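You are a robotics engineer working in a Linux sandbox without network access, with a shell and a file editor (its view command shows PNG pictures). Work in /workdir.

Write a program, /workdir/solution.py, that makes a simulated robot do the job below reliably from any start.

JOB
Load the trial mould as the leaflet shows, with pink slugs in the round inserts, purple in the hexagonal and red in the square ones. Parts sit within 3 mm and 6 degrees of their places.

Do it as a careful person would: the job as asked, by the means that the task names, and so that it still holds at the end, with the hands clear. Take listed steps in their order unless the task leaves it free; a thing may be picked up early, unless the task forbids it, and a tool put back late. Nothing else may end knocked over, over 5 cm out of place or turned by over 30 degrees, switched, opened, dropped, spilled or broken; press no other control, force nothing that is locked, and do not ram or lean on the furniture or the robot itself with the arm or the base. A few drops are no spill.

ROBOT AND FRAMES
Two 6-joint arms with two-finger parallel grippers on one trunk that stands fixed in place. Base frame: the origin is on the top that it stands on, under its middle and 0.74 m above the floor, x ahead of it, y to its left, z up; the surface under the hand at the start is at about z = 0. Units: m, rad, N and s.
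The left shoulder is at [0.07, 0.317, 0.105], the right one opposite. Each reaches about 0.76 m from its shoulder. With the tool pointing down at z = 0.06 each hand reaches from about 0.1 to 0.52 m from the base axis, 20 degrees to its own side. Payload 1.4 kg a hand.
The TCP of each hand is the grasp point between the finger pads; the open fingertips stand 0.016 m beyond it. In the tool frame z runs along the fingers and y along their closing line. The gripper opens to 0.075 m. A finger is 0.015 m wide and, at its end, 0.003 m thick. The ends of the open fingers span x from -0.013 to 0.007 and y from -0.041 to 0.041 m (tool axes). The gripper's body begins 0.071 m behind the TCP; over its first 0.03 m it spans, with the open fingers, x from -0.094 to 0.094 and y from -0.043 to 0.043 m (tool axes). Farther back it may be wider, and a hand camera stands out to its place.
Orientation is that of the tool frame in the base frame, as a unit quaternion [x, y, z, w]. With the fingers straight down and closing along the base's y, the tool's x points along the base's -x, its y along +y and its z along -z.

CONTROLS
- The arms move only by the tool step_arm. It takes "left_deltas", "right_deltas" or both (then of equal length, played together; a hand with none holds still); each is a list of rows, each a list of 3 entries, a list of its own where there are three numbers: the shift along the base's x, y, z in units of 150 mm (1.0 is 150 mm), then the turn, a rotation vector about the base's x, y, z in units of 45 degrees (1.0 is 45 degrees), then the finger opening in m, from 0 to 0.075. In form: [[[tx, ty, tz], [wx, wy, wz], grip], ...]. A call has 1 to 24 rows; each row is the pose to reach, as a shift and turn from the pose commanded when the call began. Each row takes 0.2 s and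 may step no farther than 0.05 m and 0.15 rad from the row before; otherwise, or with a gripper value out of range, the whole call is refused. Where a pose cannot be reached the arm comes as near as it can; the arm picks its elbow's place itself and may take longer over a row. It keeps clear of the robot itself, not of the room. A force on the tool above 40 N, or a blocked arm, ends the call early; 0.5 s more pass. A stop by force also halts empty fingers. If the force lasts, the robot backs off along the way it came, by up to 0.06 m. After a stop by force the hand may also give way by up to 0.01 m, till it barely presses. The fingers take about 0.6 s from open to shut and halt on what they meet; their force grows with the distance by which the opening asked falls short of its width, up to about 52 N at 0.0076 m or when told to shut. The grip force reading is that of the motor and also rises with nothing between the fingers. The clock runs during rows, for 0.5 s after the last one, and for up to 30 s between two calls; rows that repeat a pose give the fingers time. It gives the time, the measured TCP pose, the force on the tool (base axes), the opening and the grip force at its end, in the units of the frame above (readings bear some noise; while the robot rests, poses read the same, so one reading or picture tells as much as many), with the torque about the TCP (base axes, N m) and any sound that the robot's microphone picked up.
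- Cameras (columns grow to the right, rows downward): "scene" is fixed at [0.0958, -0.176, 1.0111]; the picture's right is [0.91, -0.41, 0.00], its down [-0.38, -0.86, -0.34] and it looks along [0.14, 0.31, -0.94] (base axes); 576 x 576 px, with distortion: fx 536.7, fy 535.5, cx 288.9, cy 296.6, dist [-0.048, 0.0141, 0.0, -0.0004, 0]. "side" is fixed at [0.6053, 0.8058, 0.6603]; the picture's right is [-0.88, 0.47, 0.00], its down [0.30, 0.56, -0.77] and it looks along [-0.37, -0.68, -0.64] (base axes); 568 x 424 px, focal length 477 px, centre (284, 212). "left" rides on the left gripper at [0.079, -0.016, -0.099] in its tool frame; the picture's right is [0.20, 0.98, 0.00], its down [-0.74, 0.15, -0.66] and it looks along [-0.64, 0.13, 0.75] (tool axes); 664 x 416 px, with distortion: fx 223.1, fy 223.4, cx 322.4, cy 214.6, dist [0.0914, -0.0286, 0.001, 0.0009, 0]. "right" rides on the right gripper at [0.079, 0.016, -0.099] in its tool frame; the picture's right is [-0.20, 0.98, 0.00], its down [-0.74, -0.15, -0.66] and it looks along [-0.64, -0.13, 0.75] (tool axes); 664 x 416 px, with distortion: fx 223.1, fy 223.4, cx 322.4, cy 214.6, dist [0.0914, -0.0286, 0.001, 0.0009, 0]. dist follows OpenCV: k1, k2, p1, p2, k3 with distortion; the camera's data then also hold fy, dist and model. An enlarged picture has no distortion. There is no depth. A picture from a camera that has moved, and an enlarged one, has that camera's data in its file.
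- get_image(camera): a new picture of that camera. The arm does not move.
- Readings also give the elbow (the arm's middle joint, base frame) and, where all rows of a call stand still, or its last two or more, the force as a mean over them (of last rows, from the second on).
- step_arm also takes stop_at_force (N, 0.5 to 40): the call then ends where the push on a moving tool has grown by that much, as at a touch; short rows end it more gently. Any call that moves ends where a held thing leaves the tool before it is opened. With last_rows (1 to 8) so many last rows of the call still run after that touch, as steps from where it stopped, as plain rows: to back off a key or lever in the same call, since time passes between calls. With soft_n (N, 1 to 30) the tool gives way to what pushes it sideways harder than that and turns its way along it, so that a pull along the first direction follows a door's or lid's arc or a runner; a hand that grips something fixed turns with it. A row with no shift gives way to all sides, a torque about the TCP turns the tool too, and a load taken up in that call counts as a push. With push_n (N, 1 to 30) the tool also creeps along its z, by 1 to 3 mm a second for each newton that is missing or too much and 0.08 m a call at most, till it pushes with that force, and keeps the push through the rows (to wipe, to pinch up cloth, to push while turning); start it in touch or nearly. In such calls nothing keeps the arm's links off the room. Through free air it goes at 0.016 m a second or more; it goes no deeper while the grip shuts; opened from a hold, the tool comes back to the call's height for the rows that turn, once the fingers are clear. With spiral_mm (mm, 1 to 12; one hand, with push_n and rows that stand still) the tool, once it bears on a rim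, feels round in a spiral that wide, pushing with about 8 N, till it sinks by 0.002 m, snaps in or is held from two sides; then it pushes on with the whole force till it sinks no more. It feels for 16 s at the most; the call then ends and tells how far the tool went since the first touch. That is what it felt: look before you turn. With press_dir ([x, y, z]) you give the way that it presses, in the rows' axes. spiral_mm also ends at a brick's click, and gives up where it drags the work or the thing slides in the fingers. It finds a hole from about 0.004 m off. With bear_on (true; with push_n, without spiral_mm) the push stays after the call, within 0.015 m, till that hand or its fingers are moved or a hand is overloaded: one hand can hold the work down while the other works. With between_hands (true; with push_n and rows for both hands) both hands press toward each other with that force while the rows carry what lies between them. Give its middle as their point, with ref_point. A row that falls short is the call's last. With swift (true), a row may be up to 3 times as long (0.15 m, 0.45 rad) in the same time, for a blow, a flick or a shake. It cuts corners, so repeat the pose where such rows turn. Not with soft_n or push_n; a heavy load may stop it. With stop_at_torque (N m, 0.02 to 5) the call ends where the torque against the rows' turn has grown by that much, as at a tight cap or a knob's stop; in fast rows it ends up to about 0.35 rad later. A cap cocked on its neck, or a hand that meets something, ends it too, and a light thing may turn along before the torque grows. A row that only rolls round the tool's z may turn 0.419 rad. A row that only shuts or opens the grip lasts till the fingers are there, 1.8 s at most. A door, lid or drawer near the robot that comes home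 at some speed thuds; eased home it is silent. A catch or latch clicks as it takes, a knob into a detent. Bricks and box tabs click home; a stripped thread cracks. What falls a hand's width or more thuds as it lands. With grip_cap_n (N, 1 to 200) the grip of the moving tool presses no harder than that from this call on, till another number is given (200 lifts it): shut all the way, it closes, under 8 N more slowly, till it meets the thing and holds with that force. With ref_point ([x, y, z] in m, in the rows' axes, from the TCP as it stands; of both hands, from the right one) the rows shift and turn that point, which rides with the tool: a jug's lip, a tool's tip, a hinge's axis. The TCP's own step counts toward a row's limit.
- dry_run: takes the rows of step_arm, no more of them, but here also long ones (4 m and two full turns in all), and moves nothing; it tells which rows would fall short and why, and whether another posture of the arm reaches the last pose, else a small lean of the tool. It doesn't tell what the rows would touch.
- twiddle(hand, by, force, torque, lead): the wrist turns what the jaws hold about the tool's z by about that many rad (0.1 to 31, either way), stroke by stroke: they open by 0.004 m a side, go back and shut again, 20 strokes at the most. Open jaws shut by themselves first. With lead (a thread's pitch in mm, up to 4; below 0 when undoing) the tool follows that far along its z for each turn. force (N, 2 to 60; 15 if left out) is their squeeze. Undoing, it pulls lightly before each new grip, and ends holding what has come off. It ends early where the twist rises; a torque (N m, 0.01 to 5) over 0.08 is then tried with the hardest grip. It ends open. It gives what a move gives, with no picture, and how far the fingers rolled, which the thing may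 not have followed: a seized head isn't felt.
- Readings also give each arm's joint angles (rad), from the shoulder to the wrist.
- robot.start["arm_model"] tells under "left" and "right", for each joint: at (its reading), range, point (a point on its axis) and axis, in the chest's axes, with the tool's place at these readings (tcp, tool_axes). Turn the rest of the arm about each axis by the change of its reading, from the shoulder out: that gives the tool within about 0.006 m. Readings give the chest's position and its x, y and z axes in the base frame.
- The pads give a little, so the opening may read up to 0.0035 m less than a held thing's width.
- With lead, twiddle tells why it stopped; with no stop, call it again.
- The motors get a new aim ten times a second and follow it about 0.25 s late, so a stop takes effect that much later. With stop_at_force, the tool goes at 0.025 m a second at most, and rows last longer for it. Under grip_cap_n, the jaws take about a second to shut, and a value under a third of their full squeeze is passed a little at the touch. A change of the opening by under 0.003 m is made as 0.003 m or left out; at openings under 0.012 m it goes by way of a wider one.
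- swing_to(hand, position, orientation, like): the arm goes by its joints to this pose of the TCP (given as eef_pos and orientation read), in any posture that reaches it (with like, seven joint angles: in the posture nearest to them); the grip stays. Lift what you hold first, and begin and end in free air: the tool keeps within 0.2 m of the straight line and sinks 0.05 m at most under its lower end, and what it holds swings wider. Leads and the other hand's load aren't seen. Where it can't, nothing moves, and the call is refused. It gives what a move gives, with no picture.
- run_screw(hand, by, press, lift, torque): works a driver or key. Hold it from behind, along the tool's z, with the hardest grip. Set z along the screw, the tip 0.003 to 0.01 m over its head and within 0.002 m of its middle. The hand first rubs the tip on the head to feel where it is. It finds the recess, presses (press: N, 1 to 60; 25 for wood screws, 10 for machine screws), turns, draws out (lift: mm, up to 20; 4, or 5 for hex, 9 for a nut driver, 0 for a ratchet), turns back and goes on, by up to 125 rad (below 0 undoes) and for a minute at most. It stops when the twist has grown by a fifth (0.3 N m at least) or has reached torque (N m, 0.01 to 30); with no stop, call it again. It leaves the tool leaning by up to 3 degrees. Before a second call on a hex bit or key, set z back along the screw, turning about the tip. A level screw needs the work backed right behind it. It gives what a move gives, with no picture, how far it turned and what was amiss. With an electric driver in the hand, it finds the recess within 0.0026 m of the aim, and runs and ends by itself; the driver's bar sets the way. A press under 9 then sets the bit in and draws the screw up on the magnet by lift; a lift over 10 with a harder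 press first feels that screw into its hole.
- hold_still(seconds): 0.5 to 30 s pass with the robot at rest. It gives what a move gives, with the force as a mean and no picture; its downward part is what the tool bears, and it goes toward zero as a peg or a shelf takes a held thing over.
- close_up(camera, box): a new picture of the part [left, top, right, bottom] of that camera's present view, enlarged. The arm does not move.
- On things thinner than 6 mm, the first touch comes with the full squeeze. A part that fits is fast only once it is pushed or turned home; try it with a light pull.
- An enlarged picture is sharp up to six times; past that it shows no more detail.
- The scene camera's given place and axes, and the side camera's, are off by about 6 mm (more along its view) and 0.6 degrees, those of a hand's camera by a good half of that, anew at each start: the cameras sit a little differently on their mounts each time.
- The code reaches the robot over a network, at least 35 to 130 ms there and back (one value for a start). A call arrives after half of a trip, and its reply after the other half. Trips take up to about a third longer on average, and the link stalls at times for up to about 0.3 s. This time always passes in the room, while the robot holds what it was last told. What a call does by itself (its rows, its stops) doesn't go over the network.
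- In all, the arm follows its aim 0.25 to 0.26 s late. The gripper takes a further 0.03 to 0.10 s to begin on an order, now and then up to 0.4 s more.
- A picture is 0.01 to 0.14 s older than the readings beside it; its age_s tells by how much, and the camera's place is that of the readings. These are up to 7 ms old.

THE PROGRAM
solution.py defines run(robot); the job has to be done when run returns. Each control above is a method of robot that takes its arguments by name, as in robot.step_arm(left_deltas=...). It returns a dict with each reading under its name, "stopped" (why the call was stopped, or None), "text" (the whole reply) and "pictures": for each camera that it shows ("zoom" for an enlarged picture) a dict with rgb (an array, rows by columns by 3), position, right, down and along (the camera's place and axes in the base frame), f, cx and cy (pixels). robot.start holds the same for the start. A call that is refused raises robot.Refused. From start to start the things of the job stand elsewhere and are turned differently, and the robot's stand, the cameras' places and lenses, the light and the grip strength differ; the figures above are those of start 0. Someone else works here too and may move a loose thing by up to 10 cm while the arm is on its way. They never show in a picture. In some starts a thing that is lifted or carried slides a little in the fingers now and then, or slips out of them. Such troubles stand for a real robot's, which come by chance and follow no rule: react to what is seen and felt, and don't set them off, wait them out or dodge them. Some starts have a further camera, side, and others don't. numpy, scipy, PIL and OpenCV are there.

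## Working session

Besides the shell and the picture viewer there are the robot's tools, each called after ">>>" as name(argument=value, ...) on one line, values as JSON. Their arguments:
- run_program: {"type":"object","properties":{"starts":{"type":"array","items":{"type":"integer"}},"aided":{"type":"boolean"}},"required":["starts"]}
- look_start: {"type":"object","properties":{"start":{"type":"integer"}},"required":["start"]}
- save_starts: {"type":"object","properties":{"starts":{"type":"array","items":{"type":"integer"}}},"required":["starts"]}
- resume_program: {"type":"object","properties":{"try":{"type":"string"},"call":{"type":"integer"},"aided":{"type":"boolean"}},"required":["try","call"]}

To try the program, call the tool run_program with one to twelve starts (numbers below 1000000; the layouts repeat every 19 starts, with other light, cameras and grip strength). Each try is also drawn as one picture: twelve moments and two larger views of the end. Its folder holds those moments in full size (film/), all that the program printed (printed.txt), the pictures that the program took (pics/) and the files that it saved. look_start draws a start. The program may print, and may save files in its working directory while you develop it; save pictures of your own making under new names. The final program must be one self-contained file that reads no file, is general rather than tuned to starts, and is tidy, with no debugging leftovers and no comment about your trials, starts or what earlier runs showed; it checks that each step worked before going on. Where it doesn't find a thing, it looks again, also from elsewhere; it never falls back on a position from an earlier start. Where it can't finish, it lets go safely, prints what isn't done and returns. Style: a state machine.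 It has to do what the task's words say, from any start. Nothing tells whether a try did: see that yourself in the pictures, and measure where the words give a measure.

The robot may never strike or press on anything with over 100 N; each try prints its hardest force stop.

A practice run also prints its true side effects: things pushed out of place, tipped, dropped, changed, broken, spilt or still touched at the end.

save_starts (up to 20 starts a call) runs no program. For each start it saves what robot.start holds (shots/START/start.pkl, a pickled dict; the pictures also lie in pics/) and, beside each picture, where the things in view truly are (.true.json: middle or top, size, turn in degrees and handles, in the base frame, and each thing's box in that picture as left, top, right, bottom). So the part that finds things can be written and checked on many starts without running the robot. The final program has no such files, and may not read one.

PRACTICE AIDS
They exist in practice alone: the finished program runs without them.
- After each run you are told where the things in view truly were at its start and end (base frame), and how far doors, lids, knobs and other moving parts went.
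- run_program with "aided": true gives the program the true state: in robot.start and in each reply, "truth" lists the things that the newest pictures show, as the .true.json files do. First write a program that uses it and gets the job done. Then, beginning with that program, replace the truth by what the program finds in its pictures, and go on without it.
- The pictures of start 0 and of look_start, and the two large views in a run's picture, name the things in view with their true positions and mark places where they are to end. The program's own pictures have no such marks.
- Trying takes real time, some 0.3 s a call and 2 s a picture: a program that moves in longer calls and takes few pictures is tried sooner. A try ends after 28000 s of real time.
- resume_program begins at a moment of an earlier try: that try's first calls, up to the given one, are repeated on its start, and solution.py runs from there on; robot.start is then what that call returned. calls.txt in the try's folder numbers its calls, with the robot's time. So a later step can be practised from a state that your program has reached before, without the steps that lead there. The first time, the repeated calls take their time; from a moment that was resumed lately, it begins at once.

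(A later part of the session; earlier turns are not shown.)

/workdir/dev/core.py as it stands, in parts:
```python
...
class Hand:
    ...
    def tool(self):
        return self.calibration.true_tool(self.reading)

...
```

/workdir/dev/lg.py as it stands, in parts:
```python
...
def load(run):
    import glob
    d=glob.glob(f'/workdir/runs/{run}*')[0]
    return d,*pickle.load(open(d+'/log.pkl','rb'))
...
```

```bash
cd /workdir; cat dev/shim.py dev/build.py dev/lg.py dev/show.py dev/replay.py dev/viz.py dev/ed.py
```

```text
import pickle, time, traceback
_T0=time.time(); _R=[None]
def note(tag,*a):
    n=len(_R[0].log) if _R[0] else 0
    if len(a)==4 and isinstance(a[1],Fit):
        name,f,prior,share=a
        d='' if prior is None else ' d(%.1f %.1f %.1f|%.1f %.1f)'%(*(f.where[:3,3]-prior[:3,3])/MM,np.degrees(np.arccos(np.clip(f.where[:3,2]@prior[:3,2],-1,1))),rotvec(f.where@inverse(prior))[2]/DEG)
        print('%3d  %s %s q%.2f s%.2f c%.2f at(%.0f %.0f %.1f|%.1f)%s'%(n,tag,name,f.quality,f.seen,share,*f.where[:3,3]/MM,lean_of(f.where)/DEG,d))
    else: print('%3d  %s'%(n,tag),*[np.round(x,4) if not isinstance(x,str) else x for x in a])
def _strip(r):
    r=dict(r)
    if 'pictures' in r: r['pictures']={c:{k:v for k,v in p.items() if k!='rgb'} for c,p in r['pictures'].items()}
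    return r
class _Rec:
    def __init__(s,robot): s.robot=robot; s.start=robot.start; s.Refused=robot.Refused; s.log=[]
    def __getattr__(s,name):
        def f(**kw):
            try: r=getattr(s.robot,name)(**kw)
            except s.Refused as e: s.log.append((name,kw,str(e))); raise
            s.log.append((name,kw,_strip(r))); return r
        return f
def _wrap(name):
    f=getattr(Loader,name)
    def g(self):
        print('%3d %s %s t=%.0f'%(len(_R[0].log),name.upper(),self.part.kind.name if self.part and name not in('choose','survey') else '',time.time()-_T0)); return f(self)
    setattr(Loader,name,g)
for _s in State:
    if _s is not State.DONE: _wrap(_s.name.lower())
def run(robot):
    _R[0]=rec=_Rec(robot)
    try: Loader(rec).run()
    except Exception: print(traceback.format_exc())
    finally: pickle.dump((_strip(robot.start),rec.log),open('log.pkl','wb'))
import sys,glob
src=''.join(open(f).read() for f in sorted(glob.glob('/workdir/dev/src/*.py'))).rstrip()+'\n'
open('/workdir/dev/core.py','w').write(src)
if sys.argv[1:]!=['core']:
    for f in sys.argv[1:]: src+='\n\n'+open(f).read()
    open('/workdir/solution.py','w').write(src)
import pickle,sys,numpy as np
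def load(run):
    import glob
    d=glob.glob(f'/workdir/runs/{run}*')[0]
    return d,*pickle.load(open(d+'/log.pkl','rb'))
if __name__=='__main__':
    d,S,log=load(sys.argv[1])
    for n in range(int(sys.argv[2]),int(sys.argv[3])+1):
        name,kw,r=log[n-1]
        if isinstance(r,str): print(n,name,'REFUSED',r); continue
        sd=[k for k in kw if k.endswith('_deltas')]
        if name=='step_arm':
            s=sd[0][:-7]; rows=kw[sd[0]]
            print(n,len(rows),np.round(np.array(rows[-1][0])*150,1),np.round(np.array(rows[-1][1])*45,1),'g%.0f'%(rows[-1][2]*1e3),{k:v for k,v in kw.items() if k not in sd},'->',np.round(np.array(r[s+'_eef_pos'])*1e3,1),r[s+'_contact_force'],r[s+'_grip_width'],r['stopped'] or '')
        elif name=='dry_run': print(n,'dry',r['text'][:200])
        else: print(n,name)
def files(d,log):
    import glob,os
    fs=sorted((f for f in glob.glob(d+'/pics/*.png') if not os.path.basename(f).startswith('000')),key=lambda f:int(os.path.basename(f).split('_')[0]))
    ns=[n+1 for n,(name,kw,r) in enumerate(log) if not isinstance(r,str) and r.get('pictures')]
    return dict(zip(ns,fs))
import sys,cv2; sys.path.insert(0,'/workdir/dev')
from lg import *; from mont import mont
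d,S,log=load(sys.argv[1]); F=files(d,log); ns=[min(F,key=lambda k:abs(k-int(a))) for a in sys.argv[2:]]
mont([cv2.imread(F[n]) for n in ns],min(3,len(ns)) if len(ns)!=4 else 2,'/workdir/pics/tmp.png',labels=ns,bgr=True)
"""Replay a logged run through a solution module."""
import sys,cv2,importlib.util,pickle,numpy as np
sys.path.insert(0,'/workdir/dev')
from lg import load,files
class End(BaseException): pass
class Fake:
    class Refused(Exception): pass
    def __init__(s,run,upto=None):
        s.d,s.start,s.calls=load(run); s.F=files(s.d,s.calls); s.log=[]; s.upto=upto or len(s.calls)
        for c,p in s.start['pictures'].items(): p['rgb']=cv2.imread(f'{s.d}/pics/000_{c}.png')[...,::-1].copy()
    def picture(s,n):
        p=dict(list(s.calls[n-1][2]['pictures'].values())[0]); p['rgb']=cv2.imread(s.F[n])[...,::-1].copy(); p['n']=n; return p
    def __getattr__(s,name):
        def f(**kw):
            n=len(s.log)+1
            if n>s.upto: raise End
            nm,_,r=s.calls[n-1]
            if nm!=name: print('DIVERGED at',n,nm,name); raise End
            s.log.append(None)
            if isinstance(r,str): raise s.Refused(r)
            if r.get('pictures'): r=dict(r,pictures={list(r['pictures'])[0]:s.picture(n)})
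            return r
        return f
def module(path):
    sp=importlib.util.spec_from_file_location('sol',path); m=importlib.util.module_from_spec(sp); sys.modules['sol']=m; sp.loader.exec_module(m); return m
import sys,pickle; sys.path.insert(0,'/workdir/dev')
from core import *
from mont import mont
np.set_printoptions(precision=2,suppress=True,linewidth=170)
def draw(view,items,up=1,crop=None):
    im=cv2.resize(view.rgb,None,fx=up,fy=up,interpolation=cv2.INTER_CUBIC)
    for it in items:
        shape,where=it[:2]
        o=Outline(view,shape,where,it[2] if len(it)>2 else ())
        if not len(o.pixels): continue
        d,c=o.match(view,max(1.5,0.4*MM*o.scale))
        for u,dd,cc in zip(o.pixels,d,c):
            cv2.circle(im,tuple(np.round(((u+.5)*up-.5)*16).astype(int)),8,(255,0,0) if abs(dd)<0.8 and cc>.4 else (0,80,255),-1,cv2.LINE_AA,4)
    return im
import glob
def sub(old,new,count=1):
    hits=[f for f in sorted(glob.glob('/workdir/dev/src/*.py')) if old in open(f).read()]
    assert len(hits)==1,(len(hits),old[:70])
    s=open(hits[0]).read(); assert count==0 or s.count(old)==count,(s.count(old),old[:70])
    open(hits[0],'w').write(s.replace(old,new))
def between(a,b,new):
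    hits=[f for f in sorted(glob.glob('/workdir/dev/src/*.py')) if a in open(f).read()]
    assert len(hits)==1,(len(hits),a)
    s=open(hits[0]).read(); i=s.index(a); j=s.index(b,i+len(a))
    open(hits[0],'w').write(s[:i]+new+s[j:])
```

View /workdir/start0/pics/000_scene.png

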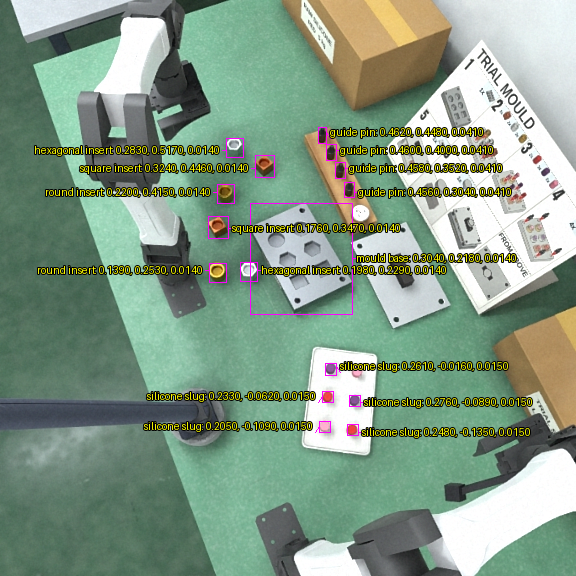

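```bash
cd /workdir; ls runs runs/012_start100; cat runs/012_start104/printed.txt | tail -120
```

```text
runs:
002_start0
003_start1
004_start1
005_start0
005_start14
005_start7
006_start1
007_start1
008_start1
008_start15
008_start7
009_start1
010_start15
010_start22
010_start31
010_start7
010_start8
011_start1
012_start100
012_start101
012_start102
012_start103
012_start104
012_start110

runs/012_start100:
calls.txt
film
film.png
log.pkl
pics
printed.txt
solution.py
356  sight purple slug q0.88 s0.79 c0.89 at(149 -548 7.8|1.1) d(-2.8 -1.7 5.8|1.1 0.4)
358  sight purple slug q0.90 s0.80 c0.91 at(150 -548 7.6|1.3) d(0.2 -0.3 -0.3|0.2 -0.0)
362  grip purple slug 0.0167
363 CARRY purple slug t=401
364  hold purple slug q0.89 s0.49 c0.00 at(148 -550 85.0|1.2) d(-0.7 -0.1 -0.5|0.2 -0.1)
366 SEAT purple slug t=404
368  hold purple slug q0.85 s0.51 c0.00 at(207 -332 86.8|0.4) d(-0.2 0.2 -2.0|0.1 -0.2)
368  sight mould q0.66 s0.76 c0.77 at(231 -337 -0.6|0.2) d(-0.6 0.9 -0.6|0.2 0.2)
368  miss 12.452
372  hold purple slug q0.90 s0.51 c0.00 at(204 -332 46.2|0.4) d(0.2 -0.2 -0.5|0.1 -0.3)
372  sight mould q0.67 s0.71 c0.74 at(232 -338 -0.6|0.2) d(0.5 -1.6 0.0|0.1 -0.2)
372  miss 0.7886
374  left 0.0178 [0.2 1.  0.9] 0.7531
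376 CHECK purple slug t=414
377  sight purple slug q0.87 s0.50 c0.87 at(204 -332 29.5|0.2) d(-0.8 0.6 0.1|0.3 -0.0)
377 CHOOSE  t=415
378 PICK guide pin t=416
380  sight guide pin q0.87 s0.71 c0.68 at(471 -93 17.9|1.8) d(2.2 -2.1 2.8|1.0 -0.2)
382  sight guide pin q0.89 s0.71 c0.71 at(472 -94 17.3|1.8) d(0.5 -0.8 -0.7|0.0 2.0)
386  grip guide pin 0.0175
387 CARRY guide pin t=425
388  hold guide pin q0.76 s0.62 c0.00 at(469 -95 83.4|0.4) d(0.1 0.5 -0.8|1.5 -0.3)
390 SEAT guide pin t=428
392  hold guide pin q0.76 s0.45 c0.00 at(301 -267 90.7|0.8) d(-0.4 -0.0 0.1|0.5 0.7)
392  sight mould q0.74 s0.12 c0.30 at(233 -338 1.0|0.2) d(1.4 -0.2 1.0|0.2 -0.2)
392  miss 17.1738
396  hold guide pin q0.80 s0.45 c0.00 at(300 -266 34.7|0.4) d(-0.1 -0.1 0.0|0.2 0.3)
396  sight mould q0.73 s0.26 c0.37 at(234 -338 0.4|0.5) d(0.7 0.2 -0.6|0.5 0.2)
396  miss 1.4643
400  left 0.6497 [1.4 0.1 0.1] 0.2702
402 CHECK guide pin t=441
403  sight guide pin q0.90 s0.60 c0.76 at(300 -266 13.6|1.5) d(-1.3 -0.4 0.9|1.0 0.3)
403 CHOOSE  t=441
404 PICK guide pin t=442
406  sight guide pin q0.87 s0.71 c0.67 at(464 -141 17.7|1.2) d(0.9 -0.8 2.9|0.5 1.2)
409  grip guide pin 0.0175
410 CARRY guide pin t=450
411  hold guide pin q0.81 s0.58 c0.00 at(465 -141 84.6|1.8) d(1.5 -0.9 -1.2|0.8 -0.0)
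413 SEAT guide pin t=453
415  hold guide pin q0.79 s0.46 c0.00 at(263 -433 85.2|0.7) d(-0.3 0.1 0.2|0.2 0.0)
415  sight mould q0.75 s0.26 c0.77 at(232 -339 -0.5|0.7) d(-2.0 -0.8 -0.5|0.7 0.6)
415  miss 15.7213
418  hold guide pin q0.83 s0.46 c0.00 at(263 -434 35.4|1.5) d(-0.3 0.2 0.7|0.6 0.1)
418  sight mould q0.68 s0.33 c0.69 at(232 -340 -0.7|0.5) d(-0.3 -0.9 -0.2|0.3 -0.1)
418  miss 1.4021
421  left 3.4891 [-2.1  2.3  0.1] 1.814
422  left2 3.4709 [-3.2  2.9  3.6]
424 CHECK guide pin t=466
425  sight guide pin q0.85 s0.72 c0.86 at(261 -434 15.0|1.4) d(-1.6 0.6 3.1|0.9 0.1)
CHECK: the guide pin is not in its place
425 RECOVER guide pin t=467
425 SURVEY  t=467
428  recognise guide pin q0.28 s0.29 c0.70 at(295 -472 13.7|90.1)
429  recognise guide pin q0.11 s0.82 c0.04 at(433 -616 34.2|90.3)
430  recognise guide pin q0.25 s0.81 c0.92 at(399 -606 23.5|90.0)
431  recognise guide pin q0.27 s0.41 c0.79 at(314 -494 -3.2|89.7)
432  recognise guide pin q0.24 s0.46 c0.78 at(413 -572 30.9|90.2)
435  recognise guide pin q0.33 s0.29 c0.75 at(253 -431 19.1|90.0)
436  recognise guide pin q0.24 s0.48 c0.74 at(310 -494 3.6|90.0)
441  recognise guide pin q0.28 s0.85 c0.46 at(757 -421 17.2|90.1)
442  recognise guide pin q0.15 s0.79 c0.00 at(522 -656 14.9|89.5)
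443  recognise guide pin q0.48 s0.29 c0.89 at(445 -627 7.0|89.8)
444  recognise guide pin q0.24 s0.45 c0.85 at(392 -564 25.6|90.0)
445  recognise guide pin q0.16 s0.65 c0.01 at(712 -663 14.6|90.2)
446  recognise guide pin q0.19 s0.74 c0.02 at(673 -640 -1.7|89.9)
447  recognise guide pin q0.19 s0.79 c0.05 at(612 -643 4.8|90.3)
448  recognise guide pin q0.28 s0.21 c0.98 at(443 -655 21.4|90.1)
451  recognise guide pin q0.21 s0.62 c0.81 at(403 -616 28.2|90.0)
452  recognise guide pin q0.18 s0.87 c0.11 at(657 -43 -3.0|90.6)
453  recognise guide pin q0.18 s0.82 c1.00 at(756 -31 10.7|90.5)
458  recognise guide pin q0.19 s0.82 c0.45 at(65 284 4.0|89.5)
459  recognise guide pin q0.18 s0.84 c0.63 at(31 324 16.5|90.0)
462  recognise guide pin q0.30 s0.85 c0.74 at(-18 57 -6.1|89.4)
463  recognise guide pin q0.28 s0.85 c0.82 at(-30 135 -9.8|89.9)
466  recognise guide pin q0.28 s0.82 c0.48 at(9 90 17.8|90.3)
467  recognise guide pin q0.33 s0.85 c0.80 at(-12 13 14.5|89.8)
468  recognise guide pin q0.31 s0.88 c0.03 at(-73 108 -9.2|90.2)
469  recognise guide pin q0.36 s0.87 c0.85 at(-43 19 9.2|90.2)
469 CHOOSE  t=540
470 PICK guide pin t=541
472  sight guide pin q0.86 s0.71 c0.81 at(459 -189 16.8|1.4) d(2.7 0.5 2.9|0.5 -0.1)
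474  sight guide pin q0.86 s0.71 c0.77 at(459 -190 17.2|1.5) d(0.2 -0.8 0.4|0.2 -0.7)
476  grip guide pin 0.0175
477 CARRY guide pin t=549
478  hold guide pin q0.79 s0.59 c0.00 at(459 -190 84.9|2.1) d(1.0 0.3 -0.8|0.9 0.1)
480 SEAT guide pin t=553
482  hold guide pin q0.80 s0.47 c0.00 at(263 -435 87.0|0.1) d(-0.1 0.2 0.1|0.3 -0.1)
482  sight mould q0.65 s0.19 c0.76 at(232 -340 -0.3|0.7) d(-0.0 0.3 -0.3|0.7 -0.2)
482  miss 16.1804
487  hold guide pin q0.30 s0.51 c0.00 at(276 -446 34.3|8.1) d(-2.7 -1.1 0.9|5.3 0.4)
SEAT: the guide pin cannot be made out in the fingers
487 RECOVER guide pin t=562
488 CARRY guide pin t=564
489  hold guide pin q0.30 s0.58 c0.00 at(226 -412 80.7|6.8) d(1.5 -1.6 3.6|2.0 -0.1)
CARRY: the guide pin cannot be made out in the fingers
489 RECOVER guide pin t=564
490 CARRY guide pin t=565
491  hold guide pin q0.30 s0.60 c0.00 at(226 -411 91.4|7.8) d(0.6 -1.3 3.7|1.1 -0.1)
CARRY: the guide pin cannot be made out in the fingers
491 RECOVER guide pin t=566
491 CARRY guide pin t=566
492  hold guide pin q0.32 s0.60 c0.00 at(227 -413 91.2|5.3) d(2.0 -3.1 3.4|2.9 -0.0)
CARRY: the guide pin cannot be made out in the fingers
492 RECOVER guide pin t=566
492 CARRY guide pin t=566
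493  hold guide pin q0.31 s0.59 c0.00 at(226 -412 91.3|6.5) d(1.3 -2.2 3.6|1.8 -0.1)
CARRY: the guide pin cannot be made out in the fingers
493 RECOVER guide pin t=567
493 CARRY guide pin t=567
494  hold guide pin q0.31 s0.59 c0.00 at(227 -412 91.3|6.2) d(1.5 -2.4 3.5|2.1 -0.1)
CARRY: the guide pin cannot be made out in the fingers
494 RECOVER guide pin t=568
494 CARRY guide pin t=568
495  hold guide pin q0.32 s0.60 c0.00 at(226 -412 91.2|6.6) d(1.3 -2.3 3.4|1.8 -0.1)
CARRY: the guide pin cannot be made out in the fingers
495 GIVE_UP guide pin t=569
495 FINISH guide pin t=569
Not done: 3 x guide pin
Not done: 1 x lid
Not done: 1 x thermometer
```

```bash
cd /workdir; cat > dev/tr.py <<'E'
"""Track truth over an aided run: print every change of place of a thing while it was not in the fingers."""
import sys; sys.path.insert(0,'/workdir/dev')
from lg import *
d,S,log=load(sys.argv[1])
if len(sys.argv)>2:
    for n in map(int,sys.argv[2:]):
        r=log[n-1][2]
        print(n,log[n-1][0])
        for t in r.get('truth',[]): print('   ',t)
E
python dev/tr.py 012_start104 425 | cut -c1-330; python dev/tr.py 012_start110 2 | cut -c1-200 | head -5; grep -n "CHECK:\|SEAT:\|PICK:\|CARRY:" runs/012_*/printed.txt | awk -F: '{k=$1; c[k]++; if(c[k]<=3) print}'
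```

```text
425 close_up
    {'name': 'mould base', 'centre': [0.222, -0.339, 0.014], 'size': [0.2, 0.128, 0.028], 'yaw': -103.0, 'tilt': 0, 'foot_top_z': [0.0, 0.028]}
    {'name': 'round insert', 'centre': [0.206, -0.284, 0.028], 'size': [0.032, 0.032, 0.028], 'yaw': -172.0, 'tilt': 0, 'foot_top_z': [0.014, 0.042]}
    {'name': 'silicone slug', 'centre': [0.26, -0.296, 0.041], 'size': [0.018, 0.018, 0.022], 'yaw': 3.0, 'tilt': 0, 'foot_top_z': [0.03, 0.052]}
    {'name': 'hexagonal insert', 'centre': [0.249, -0.346, 0.028], 'size': [0.03, 0.035, 0.028], 'yaw': -163.0, 'tilt': 0, 'foot_top_z': [0.014, 0.042]}
    {'name': 'round insert', 'centre': [0.26, -0.297, 0.028], 'size': [0.032, 0.032, 0.028], 'yaw': -33.0, 'tilt': 0, 'foot_top_z': [0.014, 0.042]}
    {'name': 'silicone slug', 'centre': [0.248, -0.346, 0.041], 'size': [0.018, 0.018, 0.022], 'yaw': -30.0, 'tilt': 0, 'foot_top_z': [0.03, 0.052]}
    {'name': 'silicone slug', 'centre': [0.194, -0.333, 0.041], 'size': [0.018, 0.018, 0.022], 'yaw': -43.0, 'tilt': 0, 'foot_top_z': [0.03, 0.052]}
    {'name': 'square insert', 'centre': [0.184, -0.381, 0.028], 'size': [0.028, 0.028, 0.028], 'yaw': -103.0, 'tilt': 0, 'foot_top_z': [0.014, 0.042]}
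    {'name': 'silicone slug', 'centre': [0.237, -0.394, 0.041], 'size': [0.018, 0.018, 0.022], 'yaw': -44.0, 'tilt': 0, 'foot_top_z': [0.03, 0.052]}
    {'name': 'square insert', 'centre': [0.238, -0.394, 0.028], 'size': [0.028, 0.028, 0.028], 'yaw': -103.0, 'tilt': 0, 'foot_top_z': [0.014, 0.042]}
    {'name': 'silicone slug', 'centre': [0.183, -0.382, 0.041], 'size': [0.018, 0.018, 0.022], 'yaw': -58.0, 'tilt': 0, 'foot_top_z': [0.03, 0.052]}
    {'name': 'guide pin', 'centre': [0.289, -0.266, 0.041], 'size': [0.018, 0.018, 0.057], 'yaw': -99.0, 'tilt': 0, 'foot_top_z': [0.012, 0.069]}
    {'name': 'hexagonal insert', 'centre': [0.194, -0.333, 0.028], 'size': [0.03, 0.035, 0.028], 'yaw': -163.0, 'tilt': 0, 'foot_top_z': [0.014, 0.042]}
    {'name': 'guide pin', 'centre': [0.252, -0.434, 0.041], 'size': [0.018, 0.018, 0.057], 'yaw': -126.0, 'tilt': 0, 'foot_top_z': [0.012, 0.069]}
    {'name': 'guide pin', 'centre': [0.447, -0.19, 0.041], 'size': [0.018, 0.018, 0.057], 'yaw': -96.0, 'tilt': 0, 'foot_top_z': [0.012, 0.069]}
    {'name': 'guide pin', 'centre': [0.442, -0.238, 0.041], 'size': [0.018, 0.018, 0.057], 'yaw': -96.0, 'tilt': 0, 'foot_top_z': [0.012, 0.069]}
2 step_arm
    {'name': 'mould base', 'centre': [0.281, 0.412, 0.014], 'size': [0.2, 0.128, 0.028], 'yaw': -78.0, 'tilt': 0, 'foot_top_z': [0.0, 0.028]}
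    {'name': 'round insert', 'centre': [0.154, 0.511, 0.014], 'size': [0.032, 0.032, 0.028], 'yaw': -89.0, 'tilt': 0, 'foot_top_z': [0.0, 0.028]}
    {'name': 'silicone slug', 'centre': [0.156, 0.122, 0.015], 'size': [0.018, 0.018, 0.022], 'yaw': -88.0, 'tilt': 0, 'foot_top_z': [0.004, 0.026]}
    {'name': 'hexagonal insert', 'centre': [0.335, 0.711, 0.014], 'size': [0.03, 0.035, 0.028], 'yaw': -64.0, 'tilt': 0, 'foot_top_z': [0.0, 0.028]}
runs/012_start100/printed.txt:149:PICK: the fingers met something above the red slug
runs/012_start100/printed.txt:190:PICK: the purple slug is not where it was
runs/012_start100/printed.txt:282:PICK: the fingers met something above the purple slug
runs/012_start101/printed.txt:237:CHECK: the purple slug is not in its place
runs/012_start101/printed.txt:244:PICK: the fingers met something above the pink slug
runs/012_start101/printed.txt:268:PICK: the fingers met something above the red slug
runs/012_start102/printed.txt:148:CARRY: the square insert has left the fingers
runs/012_start102/printed.txt:192:PICK: the round insert has left the fingers
runs/012_start102/printed.txt:280:SEAT: the pink slug stands on the rim
runs/012_start103/printed.txt:91:SEAT: the round insert stands on the rim
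runs/012_start103/printed.txt:104:SEAT: the round insert stands on the rim
runs/012_start104/printed.txt:317:CHECK: the guide pin is not in its place
runs/012_start104/printed.txt:358:SEAT: the guide pin cannot be made out in the fingers
runs/012_start104/printed.txt:362:CARRY: the guide pin cannot be made out in the fingers
runs/012_start110/printed.txt:146:PICK: the square insert has left the fingers
runs/012_start110/printed.txt:182:PICK: the round insert has left the fingers
```

```bash
cd /workdir; grep -h -A1 "^... CHECK" runs/012_*/printed.txt runs/011*/printed.txt | grep sight | awk '{print $3,$4,$5,$6,$7,$11,$12,$13,$14}' | sort | awk '{printf "%s\n",$0}' | grep -v insert; grep -h "left" runs/012_*/printed.txt | awk '{printf "%s:%.1f ",$2,$3}'
```

```text
guide pin q0.78 s0.71 c0.91 d(0.1 0.8 1.6|0.5 0.2)
guide pin q0.80 s0.71 c0.86 d(-0.6 -0.2 1.8|0.7 0.2)
guide pin q0.85 s0.72 c0.86 d(-1.6 0.6 3.1|0.9 0.1)
guide pin q0.85 s0.72 c0.87 d(-1.0 -0.7 1.3|1.0 -0.1)
guide pin q0.86 s0.72 c0.88 d(-0.9 -0.2 2.6|0.9 -0.0)
guide pin q0.87 s0.72 c0.61 d(-1.3 0.9 2.7|1.1 -0.2)
guide pin q0.87 s0.72 c0.80 d(-1.4 1.3 3.0|1.2 -0.1)
guide pin q0.88 s0.72 c0.74 d(-0.8 -0.2 2.5|0.8 -0.1)
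guide pin q0.89 s0.72 c0.62 d(-1.1 0.7 2.4|1.3 0.5)
guide pin q0.90 s0.60 c0.76 d(-1.3 -0.4 0.9|1.0 0.3)
guide pin q0.90 s0.62 c0.90 d(0.3 -0.4 1.1|1.2 0.1)
pink slug q0.87 s0.51 c0.81 d(-0.4 0.3 1.3|0.3 0.1)
pink slug q0.87 s0.51 c0.81 d(-0.5 0.2 0.3|0.1 -0.0)
pink slug q0.87 s0.51 c0.83 d(0.3 0.8 1.2|0.3 0.1)
pink slug q0.88 s0.51 c0.82 d(-1.9 1.2 1.2|0.0 -0.3)
pink slug q0.89 s0.51 c0.83 d(-1.0 -0.4 0.6|0.1 0.1)
pink slug q0.89 s0.51 c0.84 d(-1.3 -0.0 0.6|0.3 0.1)
pink slug q0.90 s0.51 c0.80 d(-1.6 0.9 0.4|0.2 -0.0)
pink slug q0.90 s0.51 c0.82 d(-0.5 -1.1 0.3|0.1 0.0)
pink slug q0.91 s0.51 c0.82 d(-0.6 0.4 0.5|0.1 -0.0)
pink slug q0.92 s0.51 c0.82 d(-1.2 1.4 0.4|0.2 0.2)
purple slug q0.52 s0.53 c0.99 d(1.4 -1.0 2.8|3.7 -0.1)
purple slug q0.80 s0.50 c0.86 d(-1.5 1.1 0.1|0.5 0.1)
purple slug q0.81 s0.51 c0.85 d(-0.9 0.4 0.3|0.4 0.1)
purple slug q0.85 s0.51 c0.83 d(-0.6 -0.0 0.1|0.1 0.1)
purple slug q0.86 s0.50 c0.87 d(-1.8 0.2 0.1|0.4 -0.1)
purple slug q0.86 s0.51 c0.87 d(-1.6 -0.2 0.4|0.3 0.0)
purple slug q0.87 s0.50 c0.87 d(-0.8 0.6 0.1|0.3 -0.0)
purple slug q0.88 s0.51 c0.86 d(-1.4 -0.6 0.3|0.1 0.3)
purple slug q0.90 s0.51 c0.88 d(0.2 0.9 0.8|0.3 -0.1)
red slug q0.78 s0.51 c0.85 d(-2.1 0.8 1.2|0.7 -0.0)
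red slug q0.78 s0.51 c0.87 d(-1.3 1.7 1.2|1.1 -0.0)
red slug q0.83 s0.51 c0.85 d(-1.4 0.8 0.8|0.1 0.4)
red slug q0.83 s0.51 c0.90 d(-1.6 1.3 1.0|0.3 0.0)
red slug q0.84 s0.51 c0.85 d(-1.8 0.2 0.8|0.1 -0.2)
red slug q0.84 s0.51 c0.91 d(-1.1 0.3 0.9|0.3 0.3)
red slug q0.85 s0.51 c0.89 d(-0.6 0.3 0.5|0.1 -0.2)
red slug q0.85 s0.51 c0.89 d(-0.9 1.4 0.6|0.4 0.2)
red slug q0.86 s0.51 c0.91 d(-1.1 0.5 0.7|0.4 0.2)
red slug q0.88 s0.51 c0.89 d(-1.1 0.9 0.6|0.4 0.1)
left:1.6 left:0.4 left:2.1 left:1.5 left:1.7 left:0.4 left:0.3 left:0.2 left:0.6 left:-0.4 left:1.3 left:0.9 left:3.0 left:0.9 left:0.8 left:1.6 left:12.0 left2:1.1 left:1.0 left:0.8 left:6.6 left2:5.5 left:0.8 left:7.0 left2:5.0 left:0.7 left:1.2 left:1.0 left:0.3 left:0.6 the:0.0 left:3.2 left2:0.6 left:0.2 the:0.0 left:0.3 left:0.9 left:0.9 left:1.3 left:7.3 left2:6.1 left:7.5 left2:6.0 left:0.5 left:6.2 left2:1.4 left:1.5 left:3.6 left2:3.6 left:2.9 left:2.4 left:2.8 left:12.8 left2:12.0 left:12.9 left2:12.5 left:12.6 left2:0.7 left:0.8 left:0.9 left:1.6 left:1.0 left:0.8 left:2.2 left:1.2 left:0.7 left:-0.0 left:0.2 left:0.8 left:1.9 left:5.7 left2:0.8 left:1.6 left:0.2 left:0.0 left:0.6 left:3.5 left2:3.5 left:0.9 left:0.8 left:0.3 left:0.5 the:0.0 left:0.5 the:0.0 
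```

```bash
cd /workdir; sed -n 143,150p runs/012_start100/printed.txt; sed -n 186,191p runs/012_start100/printed.txt;  sed -n 277,283p runs/012_start100/printed.txt; echo; sed -n 226,245p runs/012_start101/printed.txt;  sed -n 263,269p runs/012_start101/printed.txt
```

```text
199 CHECK square insert t=247
200  sight square insert q0.90 s0.61 c0.81 at(177 -394 15.1|0.7) d(-1.0 -0.4 0.4|0.1 -0.3)
200 CHOOSE  t=247
201 PICK red slug t=248
203  sight red slug q0.88 s0.81 c0.95 at(186 -687 12.5|1.4) d(-1.9 -3.6 9.0|1.2 0.3)
205  sight red slug q0.93 s0.81 c0.95 at(186 -687 13.1|1.6) d(0.2 -0.5 0.6|0.2 0.3)
PICK: the fingers met something above the red slug
208 RECOVER red slug t=254
276 CHOOSE  t=315
277 PICK purple slug t=316
279  sight purple slug q0.90 s0.80 c0.84 at(206 -635 10.6|1.0) d(-1.6 -5.1 10.2|1.3 -0.0)
281  sight purple slug q0.12 s0.62 c0.00 at(219 -633 14.6|1.0) d(12.7 1.5 4.0|0.1 0.0)
PICK: the purple slug is not where it was
281 RECOVER purple slug t=319
368  recognise guide pin q0.88 s0.70 c0.88 at(427 -261 13.4|0.7)
374 CHOOSE  t=525
375 PICK purple slug t=526
377  sight purple slug q0.89 s0.81 c0.83 at(172 -674 12.1|1.3) d(-1.2 -5.1 10.4|1.3 0.2)
379  sight purple slug q0.90 s0.81 c0.85 at(171 -674 12.4|1.6) d(-0.9 -0.6 0.3|0.3 0.1)
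PICK: the fingers met something above the purple slug
382 RECOVER purple slug t=532

293 SEAT purple slug t=339
295  hold purple slug q0.91 s0.48 c0.00 at(245 -360 88.1|0.5) d(0.1 -0.0 -0.2|0.1 -0.1)
295  sight mould q0.68 s0.82 c0.79 at(218 -364 0.0|0.3) d(-0.2 -1.1 0.0|0.3 -0.1)
295  miss 13.1584
299  hold purple slug q0.92 s0.47 c0.00 at(246 -364 46.0|0.4) d(-0.0 -0.0 -0.0|0.1 -0.1)
299  sight mould q0.66 s0.77 c0.76 at(218 -363 0.4|0.4) d(-0.4 0.8 0.4|0.1 0.1)
299  miss 0.9717
303  left 7.0027 [-0.1 -0.2  0.3] 1.1723
304  left2 4.9826 [-1.   0.1 -0.5]
306 CHECK purple slug t=351
307  sight purple slug q0.52 s0.53 c0.99 at(247 -364 33.2|4.0) d(1.4 -1.0 2.8|3.7 -0.1)
CHECK: the purple slug is not in its place
307 RECOVER purple slug t=352
307 SURVEY  t=352
325 CHOOSE  t=370
326 PICK pink slug t=370
328  sight pink slug q0.86 s0.80 c0.99 at(246 -565 4.9|0.1) d(-1.1 1.3 3.8|0.1 0.3)
330  sight pink slug q0.85 s0.80 c0.99 at(246 -564 4.9|0.1) d(0.3 0.5 -0.0|0.1 -0.3)
PICK: the fingers met something above the pink slug
333 RECOVER pink slug t=376
375  sight pink slug q0.87 s0.51 c0.83 at(191 -311 30.4|0.4) d(0.3 0.8 1.2|0.3 0.1)
375 CHOOSE  t=416
376 PICK red slug t=417
378  sight red slug q0.89 s0.80 c0.91 at(178 -593 4.8|0.3) d(-1.0 1.2 3.4|0.3 0.3)
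380  sight red slug q0.89 s0.80 c0.92 at(177 -593 4.5|0.4) d(-0.6 -0.0 -0.4|0.1 0.1)
PICK: the fingers met something above the red slug
382 RECOVER red slug t=422
```

```bash
cd /workdir; sed -n 141,150p runs/012_start102/printed.txt; sed -n 186,194p runs/012_start102/printed.txt;  sed -n 270,281p runs/012_start102/printed.txt; echo; sed -n 78,116p runs/012_start103/printed.txt; echo; sed -n 141,147p runs/012_start110/printed.txt;  sed -n 177,183p runs/012_start110/printed.txt
```

```text
173 CHOOSE  t=223
174 PICK square insert t=224
176  sight square insert q0.86 s0.85 c0.71 at(200 -74 3.0|0.7) d(2.1 0.5 1.6|0.4 -0.2)
178  sight square insert q0.86 s0.85 c0.65 at(201 -75 2.5|0.7) d(0.6 -0.0 -0.5|0.1 -0.1)
180  grip square insert 0.0278
181 CARRY square insert t=231
182  hold square insert q0.93 s0.62 c0.00 at(203 -73 85.1|0.8) d(0.3 0.5 0.4|0.2 -0.1)
CARRY: the square insert has left the fingers
184 RECOVER square insert t=234
184 SURVEY  t=234
247  sight hexagonal insert q0.80 s0.62 c1.00 at(259 -311 14.6|0.8) d(-0.8 -0.9 0.5|0.6 -0.2)
247 CHOOSE  t=298
248 PICK round insert t=299
250  sight round insert q0.86 s0.88 c0.65 at(169 -256 1.4|0.7) d(-0.2 1.3 1.5|0.4 0.7)
252  sight round insert q0.86 s0.87 c0.67 at(169 -255 1.1|0.7) d(0.8 0.2 -0.3|0.1 1.1)
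256  grip round insert 0.0316
PICK: the round insert has left the fingers
257 RECOVER round insert t=306
257 SURVEY  t=306
376  hold pink slug q0.92 s0.46 c0.00 at(277 -499 84.6|0.4) d(-1.3 -3.0 -0.1|0.1 -0.0)
378 SEAT pink slug t=420
380  hold pink slug q0.92 s0.46 c0.00 at(256 -261 88.9|0.1) d(0.0 -0.0 -0.1|0.0 -0.0)
380  sight mould q0.74 s0.77 c0.73 at(287 -307 0.1|0.4) d(-0.7 -0.3 0.1|0.4 0.1)
380  miss 12.6784
384  hold pink slug q0.93 s0.46 c0.00 at(252 -261 46.0|0.7) d(-0.0 -0.0 0.0|0.0 -0.0)
384  sight mould q0.75 s0.72 c0.70 at(287 -307 0.0|0.5) d(0.1 0.1 -0.1|0.2 -0.1)
384  miss 1.7528
388  left 7.2868 [-0.5  0.4  0.2] 1.2583
389  left2 6.1103 [-0.9  0.1 -0.7]
SEAT: the pink slug stands on the rim
389 RECOVER pink slug t=430

 93  sight round insert q0.80 s0.85 c0.81 at(299 690 4.3|1.5) d(2.0 -1.9 -0.2|0.1 1.0)
 98  grip round insert 0.0317
 99 CARRY round insert t=138
100  hold round insert q0.86 s0.71 c0.00 at(299 690 85.0|1.3) d(-1.1 0.3 0.0|0.1 -0.0)
103 SEAT round insert t=146
105  hold round insert q0.86 s0.71 c0.00 at(276 406 84.7|0.8) d(-0.0 0.0 -0.0|0.1 -0.0)
105  sight mould q0.79 s0.75 c0.89 at(248 358 1.1|0.5) d(0.7 -1.2 1.1|0.5 -0.1)
105  miss 15.5427
109  hold round insert q0.82 s0.71 c0.00 at(279 406 33.0|0.5) d(0.1 -0.0 -0.0|0.2 -0.0)
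109  sight mould q0.77 s0.67 c0.88 at(248 358 1.3|0.5) d(0.1 0.4 0.2|0.0 -0.1)
109  miss 1.4071
112  left 12.7775 [-2.9 -0.8 -0.4] 0.3638
113  left2 11.9677 [-0.1  4.2  3.3]
SEAT: the round insert stands on the rim
113 RECOVER round insert t=155
114 CARRY round insert t=157
115  hold round insert q0.85 s0.71 c0.00 at(278 406 82.4|0.7) d(-0.0 -0.1 0.1|0.4 -0.0)
117 SEAT round insert t=159
119  hold round insert q0.85 s0.71 c0.00 at(279 406 85.0|0.6) d(-0.0 0.0 -0.1|0.0 -0.0)
119  sight mould q0.81 s0.74 c0.89 at(248 358 1.3|0.6) d(-0.6 -0.5 -0.0|0.2 0.3)
119  miss 15.4319
122  hold round insert q0.83 s0.71 c0.00 at(278 406 36.8|0.5) d(0.1 -0.0 0.0|0.1 0.1)
122  sight mould q0.78 s0.69 c0.87 at(248 358 0.8|0.5) d(0.4 0.4 -0.5|0.1 -0.3)
122  miss 1.4308
125  left 12.8716 [1.2 3.6 1.3] 0.7676
126  left2 12.4638 [-1.2  2.4  2.1]
SEAT: the round insert stands on the rim
126 RECOVER round insert t=167
127 CARRY round insert t=169
128  hold round insert q0.86 s0.71 c0.00 at(278 407 82.6|0.5) d(0.0 -0.2 0.1|0.5 -0.0)
130 SEAT round insert t=171
132  hold round insert q0.86 s0.71 c0.00 at(279 407 84.4|0.4) d(-0.0 0.0 -0.1|0.0 -0.1)
132  sight mould q0.81 s0.73 c0.89 at(247 358 1.1|0.7) d(-0.5 -0.4 0.2|0.2 0.2)
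132  miss 15.3338
136  hold round insert q0.84 s0.71 c0.00 at(278 406 32.0|0.9) d(0.1 -0.1 0.0|0.2 0.2)
136  sight mould q0.77 s0.65 c0.88 at(248 358 0.5|0.9) d(0.5 0.7 -0.5|0.3 -0.1)
136  miss 1.7217
138  left 12.5769 [-1.7 -0.7 -2.2] 1.1542
139  left2 0.7381 [-0.3  2.3  3.4]

176 CHOOSE  t=221
177 PICK square insert t=221
179  sight square insert q0.93 s0.85 c0.71 at(170 606 3.7|0.8) d(1.8 4.3 4.7|0.9 -0.1)
181  sight square insert q0.86 s0.85 c0.65 at(170 606 3.4|1.5) d(-0.4 0.1 -0.3|0.7 0.3)
183  grip square insert 0.0279
PICK: the square insert has left the fingers
184 RECOVER square insert t=229
236 CHOOSE  t=283
237 PICK round insert t=283
239  sight round insert q0.84 s0.87 c0.69 at(148 507 2.2|0.4) d(1.3 4.7 1.8|0.5 -0.1)
241  sight round insert q0.87 s0.87 c0.62 at(148 507 2.8|0.6) d(-0.3 -0.3 0.6|0.3 0.8)
243  grip round insert 0.0316
PICK: the round insert has left the fingers
244 RECOVER round insert t=290
```

```bash
cd /workdir; cat > dev/tr.py <<'E'
"""Calls with the truth of the thing nearest to the tool."""
import sys; sys.path.insert(0,'/workdir/dev')
from lg import *
d,S,log=load(sys.argv[1]); side=[k for n,kw,r in log for k in kw if k.endswith('_deltas')][-1][:-7]
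pos=None
for n in range(1,int(sys.argv[3])+1):
    name,kw,r=log[n-1]
    if not isinstance(r,str) and side+'_eef_pos' in r: pos=np.array(r[side+'_eef_pos'])
    if n<int(sys.argv[2]) or isinstance(r,str) or name=='dry_run': continue
    T=[t for t in r.get('truth',[]) if len(sys.argv)<5 or sys.argv[4] in t['name']]
    t=min(T,key=lambda t:np.linalg.norm(np.array(t['centre'])-pos)) if T else None
    s='%d %s'%(n,name[:5])
    if name=='step_arm':
        rows=kw[side+'_deltas']
        s+=' %d %s g%.0f %s -> %s F%s w%.4f t%.1f %s'%(len(rows),np.round(np.array(rows[-1][0])*150,1),rows[-1][2]*1e3,kw.get('stop_at_force',''),np.round(pos*1e3,1),r[side+'_contact_force'],r[side+'_grip_width'],r['clock'],(r['stopped'] or '')[:60])
        if 'sound' in r: s+=' SOUND '+str(r['sound'])
    elif t: s+=' %s %s y%s t%s'%(t['name'],t['centre'],t['yaw'],t['tilt'])
    print(s)
E
python dev/tr.py 012_start100 202 209 slug; python dev/tr.py 012_start100 378 383 slug; echo; python dev/tr.py 012_start100 278 283 slug; echo; python dev/tr.py 012_start101 299 308 slug;  python dev/tr.py 012_start101 330 334 slug; echo; python dev/tr.py 012_start102 384 390 slug; echo;  python dev/tr.py 012_start103 109 115 round;  python dev/tr.py 012_start103 136 141 round
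```

```text
202 step_ 15 [  10.2 -286.9   -1.3] g32  -> [ 186.7 -680.4  101.2] F[-1.0, 6.3, -1.8] w0.0319 t234.2 
203 close silicone slug [0.184, -0.683, 0.015] y-111.0 t0
204 step_ 3 [ -1.2  -1.2 -44.7] g32  -> [ 185.7 -680.4   57. ] F[1.7, -3.8, 1.0] w0.0319 t235.7 
205 close silicone slug [0.184, -0.683, 0.015] y-111.0 t0
206 step_ 1 [-0.  -1.6  0.2] g32  -> [ 186.6 -681.3   55.6] F[1.1, -2.4, 0.3] w0.0319 t236.7 
207 step_ 1 [-1.4 -1.5  1.8] g32  -> [ 185.1 -683.4   57.3] F[0.7, 0.0, -0.8] w0.0319 t237.5 
208 step_ 6 [  0.1   0.5 -17.9] g32 8 -> [ 184.4 -682.6   42.6] F[-0.8, -0.2, 2.2] w0.0319 t239.3 
209 step_ 5 [-0.   0.1 58.3] g32  -> [ 184.2 -682.8   97.7] F[0.1, 1.9, -0.7] w0.0319 t240.9 
378 step_ 3 [ -1.4  -4.2 -44.9] g32  -> [ 172.3 -668.5   58.3] F[-0.3, 0.1, 1.3] w0.0330 t463.0 
379 close silicone slug [0.169, -0.67, 0.015] y-96.0 t0
380 step_ 1 [-1.8 -0.5 -1.7] g32  -> [ 170.3 -668.8   53.7] F[1.8, -3.6, 1.0] w0.0330 t464.1 
381 step_ 1 [-0.1 -1.   3.1] g32  -> [ 170.5 -669.7   55.8] F[0.0, 0.0, -1.5] w0.0330 t464.9 
382 step_ 6 [ -0.3  -0.1 -17. ] g32 8 -> [ 171.  -670.1   41.9] F[0.4, -0.5, 2.1] w0.0330 t466.7 
383 step_ 5 [-0.   0.1 59.4] g32  -> [ 170.7 -670.   100.2] F[0.2, 1.6, -1.8] w0.0330 t468.4 

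278 step_ 13 [ -52.4 -314.5   -3. ] g32  -> [ 205.8 -626.6  102.6] F[-2.3, 4.8, -1.3] w0.0317 t319.5 
279 close silicone slug [0.203, -0.633, 0.015] y-111.0 t0
280 step_ 4 [ -0.4  -3.9 -47.3] g32  -> [ 206.1 -630.3   54.1] F[0.3, 0.0, 0.7] w0.0317 t321.1 
281 close silicone slug [0.156, -0.615, 0.015] y-111.0 t0
282 step_ 4 [-0.   0.  28.4] g32  -> [ 206.1 -630.9   79.4] F[-0.2, -0.3, -2.8] w0.0317 t322.8 
283 step_ 13 [ -6.7 301.7  82.5] g75  -> [ 199.3 -329.6  162.9] F[1.7, -1.3, 1.8] w0.0747 t326.0 

299 close silicone slug [0.258, -0.366, 0.058] y-69.0 t0
300 step_ 1 [-0.8  0.4  1.4] g0  -> [ 257.1 -368.8   72.2] F[0.3, -1.1, -1.1] w0.0171 t326.3 
301 step_ 1 [-1.3  0.3  0.8] g0  -> [ 255.  -368.6   73.4] F[2.4, -0.6, 0.9] w0.0171 t327.1 
302 step_ 1 [ 0.8  0.1 -0.4] g0  -> [ 255.4 -368.4   73.1] F[-1.9, 0.9, -0.4] w0.0171 t328.0 
303 step_ 6 [  0.4  -0.1 -15.1] g0 8 -> [ 254.8 -368.1   65. ] F[-0.1, -0.2, 0.3] w0.0171 t329.9 stopped in row 6 (right hand): the force on the tool changed
304 step_ 3 [ 0. -0. -7.] g0 12 -> [ 256.2 -367.9   63. ] F[-1.0, 0.1, -0.5] w0.0171 t331.3 stopped in row 3 (right hand): the force on the tool changed
305 step_ 2 [0 0 0] g26  -> [ 255.9 -368.    62.8] F[-2.1, 0.9, -0.8] w0.0261 t332.6 
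306 step_ 4 [-0.1  0.1 40.1] g26  -> [ 256.3 -368.8  101. ] F[0.1, 0.7, -1.8] w0.0261 t334.1 
307 close silicone slug [0.259, -0.367, 0.044] y-73.0 t23
308 step_ 7 [-42.4 100.2  58.8] g75  -> [ 215.4 -267.2  160.8] F[0.7, 0.4, -2.1] w0.0750 t336.5 
330 close silicone slug [0.212, -0.546, 0.015] y-115.0 t0
331 step_ 1 [-0.6  1.4  2.3] g32  -> [ 253.6 -576.    45.5] F[0.0, -0.3, -1.3] w0.0330 t363.9 
332 step_ 1 [-1.7  1.   2.2] g32  -> [ 252.2 -574.8   46.8] F[1.0, -2.6, -0.5] w0.0330 t364.8 
333 step_ 6 [ -0.3  -0.2 -17.2] g32 8 -> [ 251.9 -574.6   32.8] F[-0.8, 0.6, 1.3] w0.0330 t366.6 
334 step_ 6 [-0.1  0.1 68. ] g32  -> [ 251.1 -575.9   96.8] F[0.1, 0.4, -1.3] w0.0330 t368.4 

384 close silicone slug [0.302, -0.255, 0.041] y-39.0 t0
385 step_ 1 [1.4 0.4 1.5] g0  -> [ 247.6 -263.    73.6] F[-2.2, 0.4, -1.4] w0.0168 t383.9 
386 step_ 1 [-1.3  0.   0.6] g0  -> [ 247.2 -262.8   73.6] F[1.8, 0.5, 0.4] w0.0168 t384.7 
387 step_ 1 [-0.9 -0.2  0.6] g0  -> [ 245.3 -263.3   74.5] F[1.0, -0.6, -0.1] w0.0168 t385.5 
388 step_ 6 [  0.9   0.3 -15.3] g0 8 -> [ 245.6 -264.    66.5] F[-0.5, 0.4, 0.2] w0.0168 t387.2 stopped in row 6 (right hand): the force on the tool changed
389 step_ 3 [-0.1 -0.  -7.3] g0 12 -> [ 246.1 -262.8   65.3] F[-0.9, 0.1, -0.7] w0.0168 t388.6 stopped in row 3 (right hand): the force on the tool changed
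390 step_ 5 [ 0.3  0.1 47.6] g0  -> [ 246.2 -262.5  112.1] F[-0.6, -0.9, -1.5] w0.0168 t390.1 

109 close round insert [0.268, 0.409, 0.046] y84.0 t0
110 step_ 1 [0.1 1.2 1. ] g0  -> [269.1 404.6  62.9] F[-1.2, 1.2, -2.2] w0.0317 t116.4 
111 step_ 1 [-1.3 -0.6  0.8] g0  -> [268.1 404.4  64.1] F[1.3, 1.4, -0.9] w0.0317 t117.3 
112 step_ 7 [ -0.4  -0.5 -19.4] g0 8 -> [267.5 403.8  57.5] F[-2.9, -0.8, -0.4] w0.0317 t118.8 stopped in row 4 (left hand): the force on the tool changed 
113 step_ 5 [ -0.   -0.  -12.7] g0 12 -> [267.7 404.3  56.7] F[-0.1, 4.2, 3.3] w0.0317 t120.0 stopped in row 3 (left hand): the force on the tool changed 
114 step_ 5 [ 0.1  0.1 57.8] g0  -> [267.4 404.  111.9] F[0.2, -1.0, -3.4] w0.0317 t121.7 
115 close round insert [0.269, 0.408, 0.095] y83.0 t0
136 close round insert [0.268, 0.409, 0.045] y84.0 t0
137 step_ 1 [0.1 1.5 0.9] g0  -> [268.1 404.5  62.4] F[-1.4, -2.2, -2.9] w0.0317 t137.8 
138 step_ 7 [ -0.4  -0.4 -18.8] g0 8 -> [267.7 405.1  56.1] F[-1.7, -0.7, -2.2] w0.0317 t139.4 stopped in row 5 (left hand): the force on the tool changed 
139 step_ 5 [ -0.   -0.  -12.5] g0 12 -> [267.  404.9  44.3] F[-0.3, 2.3, 3.4] w0.0317 t141.0 
140 step_ 2 [0 0 0] g40  -> [267.1 403.8  44.7] F[-2.4, -1.4, 1.1] w0.0396 t142.2 
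141 step_ 5 [ 0.1  0.1 55.5] g40  -> [267.1 404.9  98.6] F[-0.3, 0.3, -1.9] w0.0398 t144.0 
```

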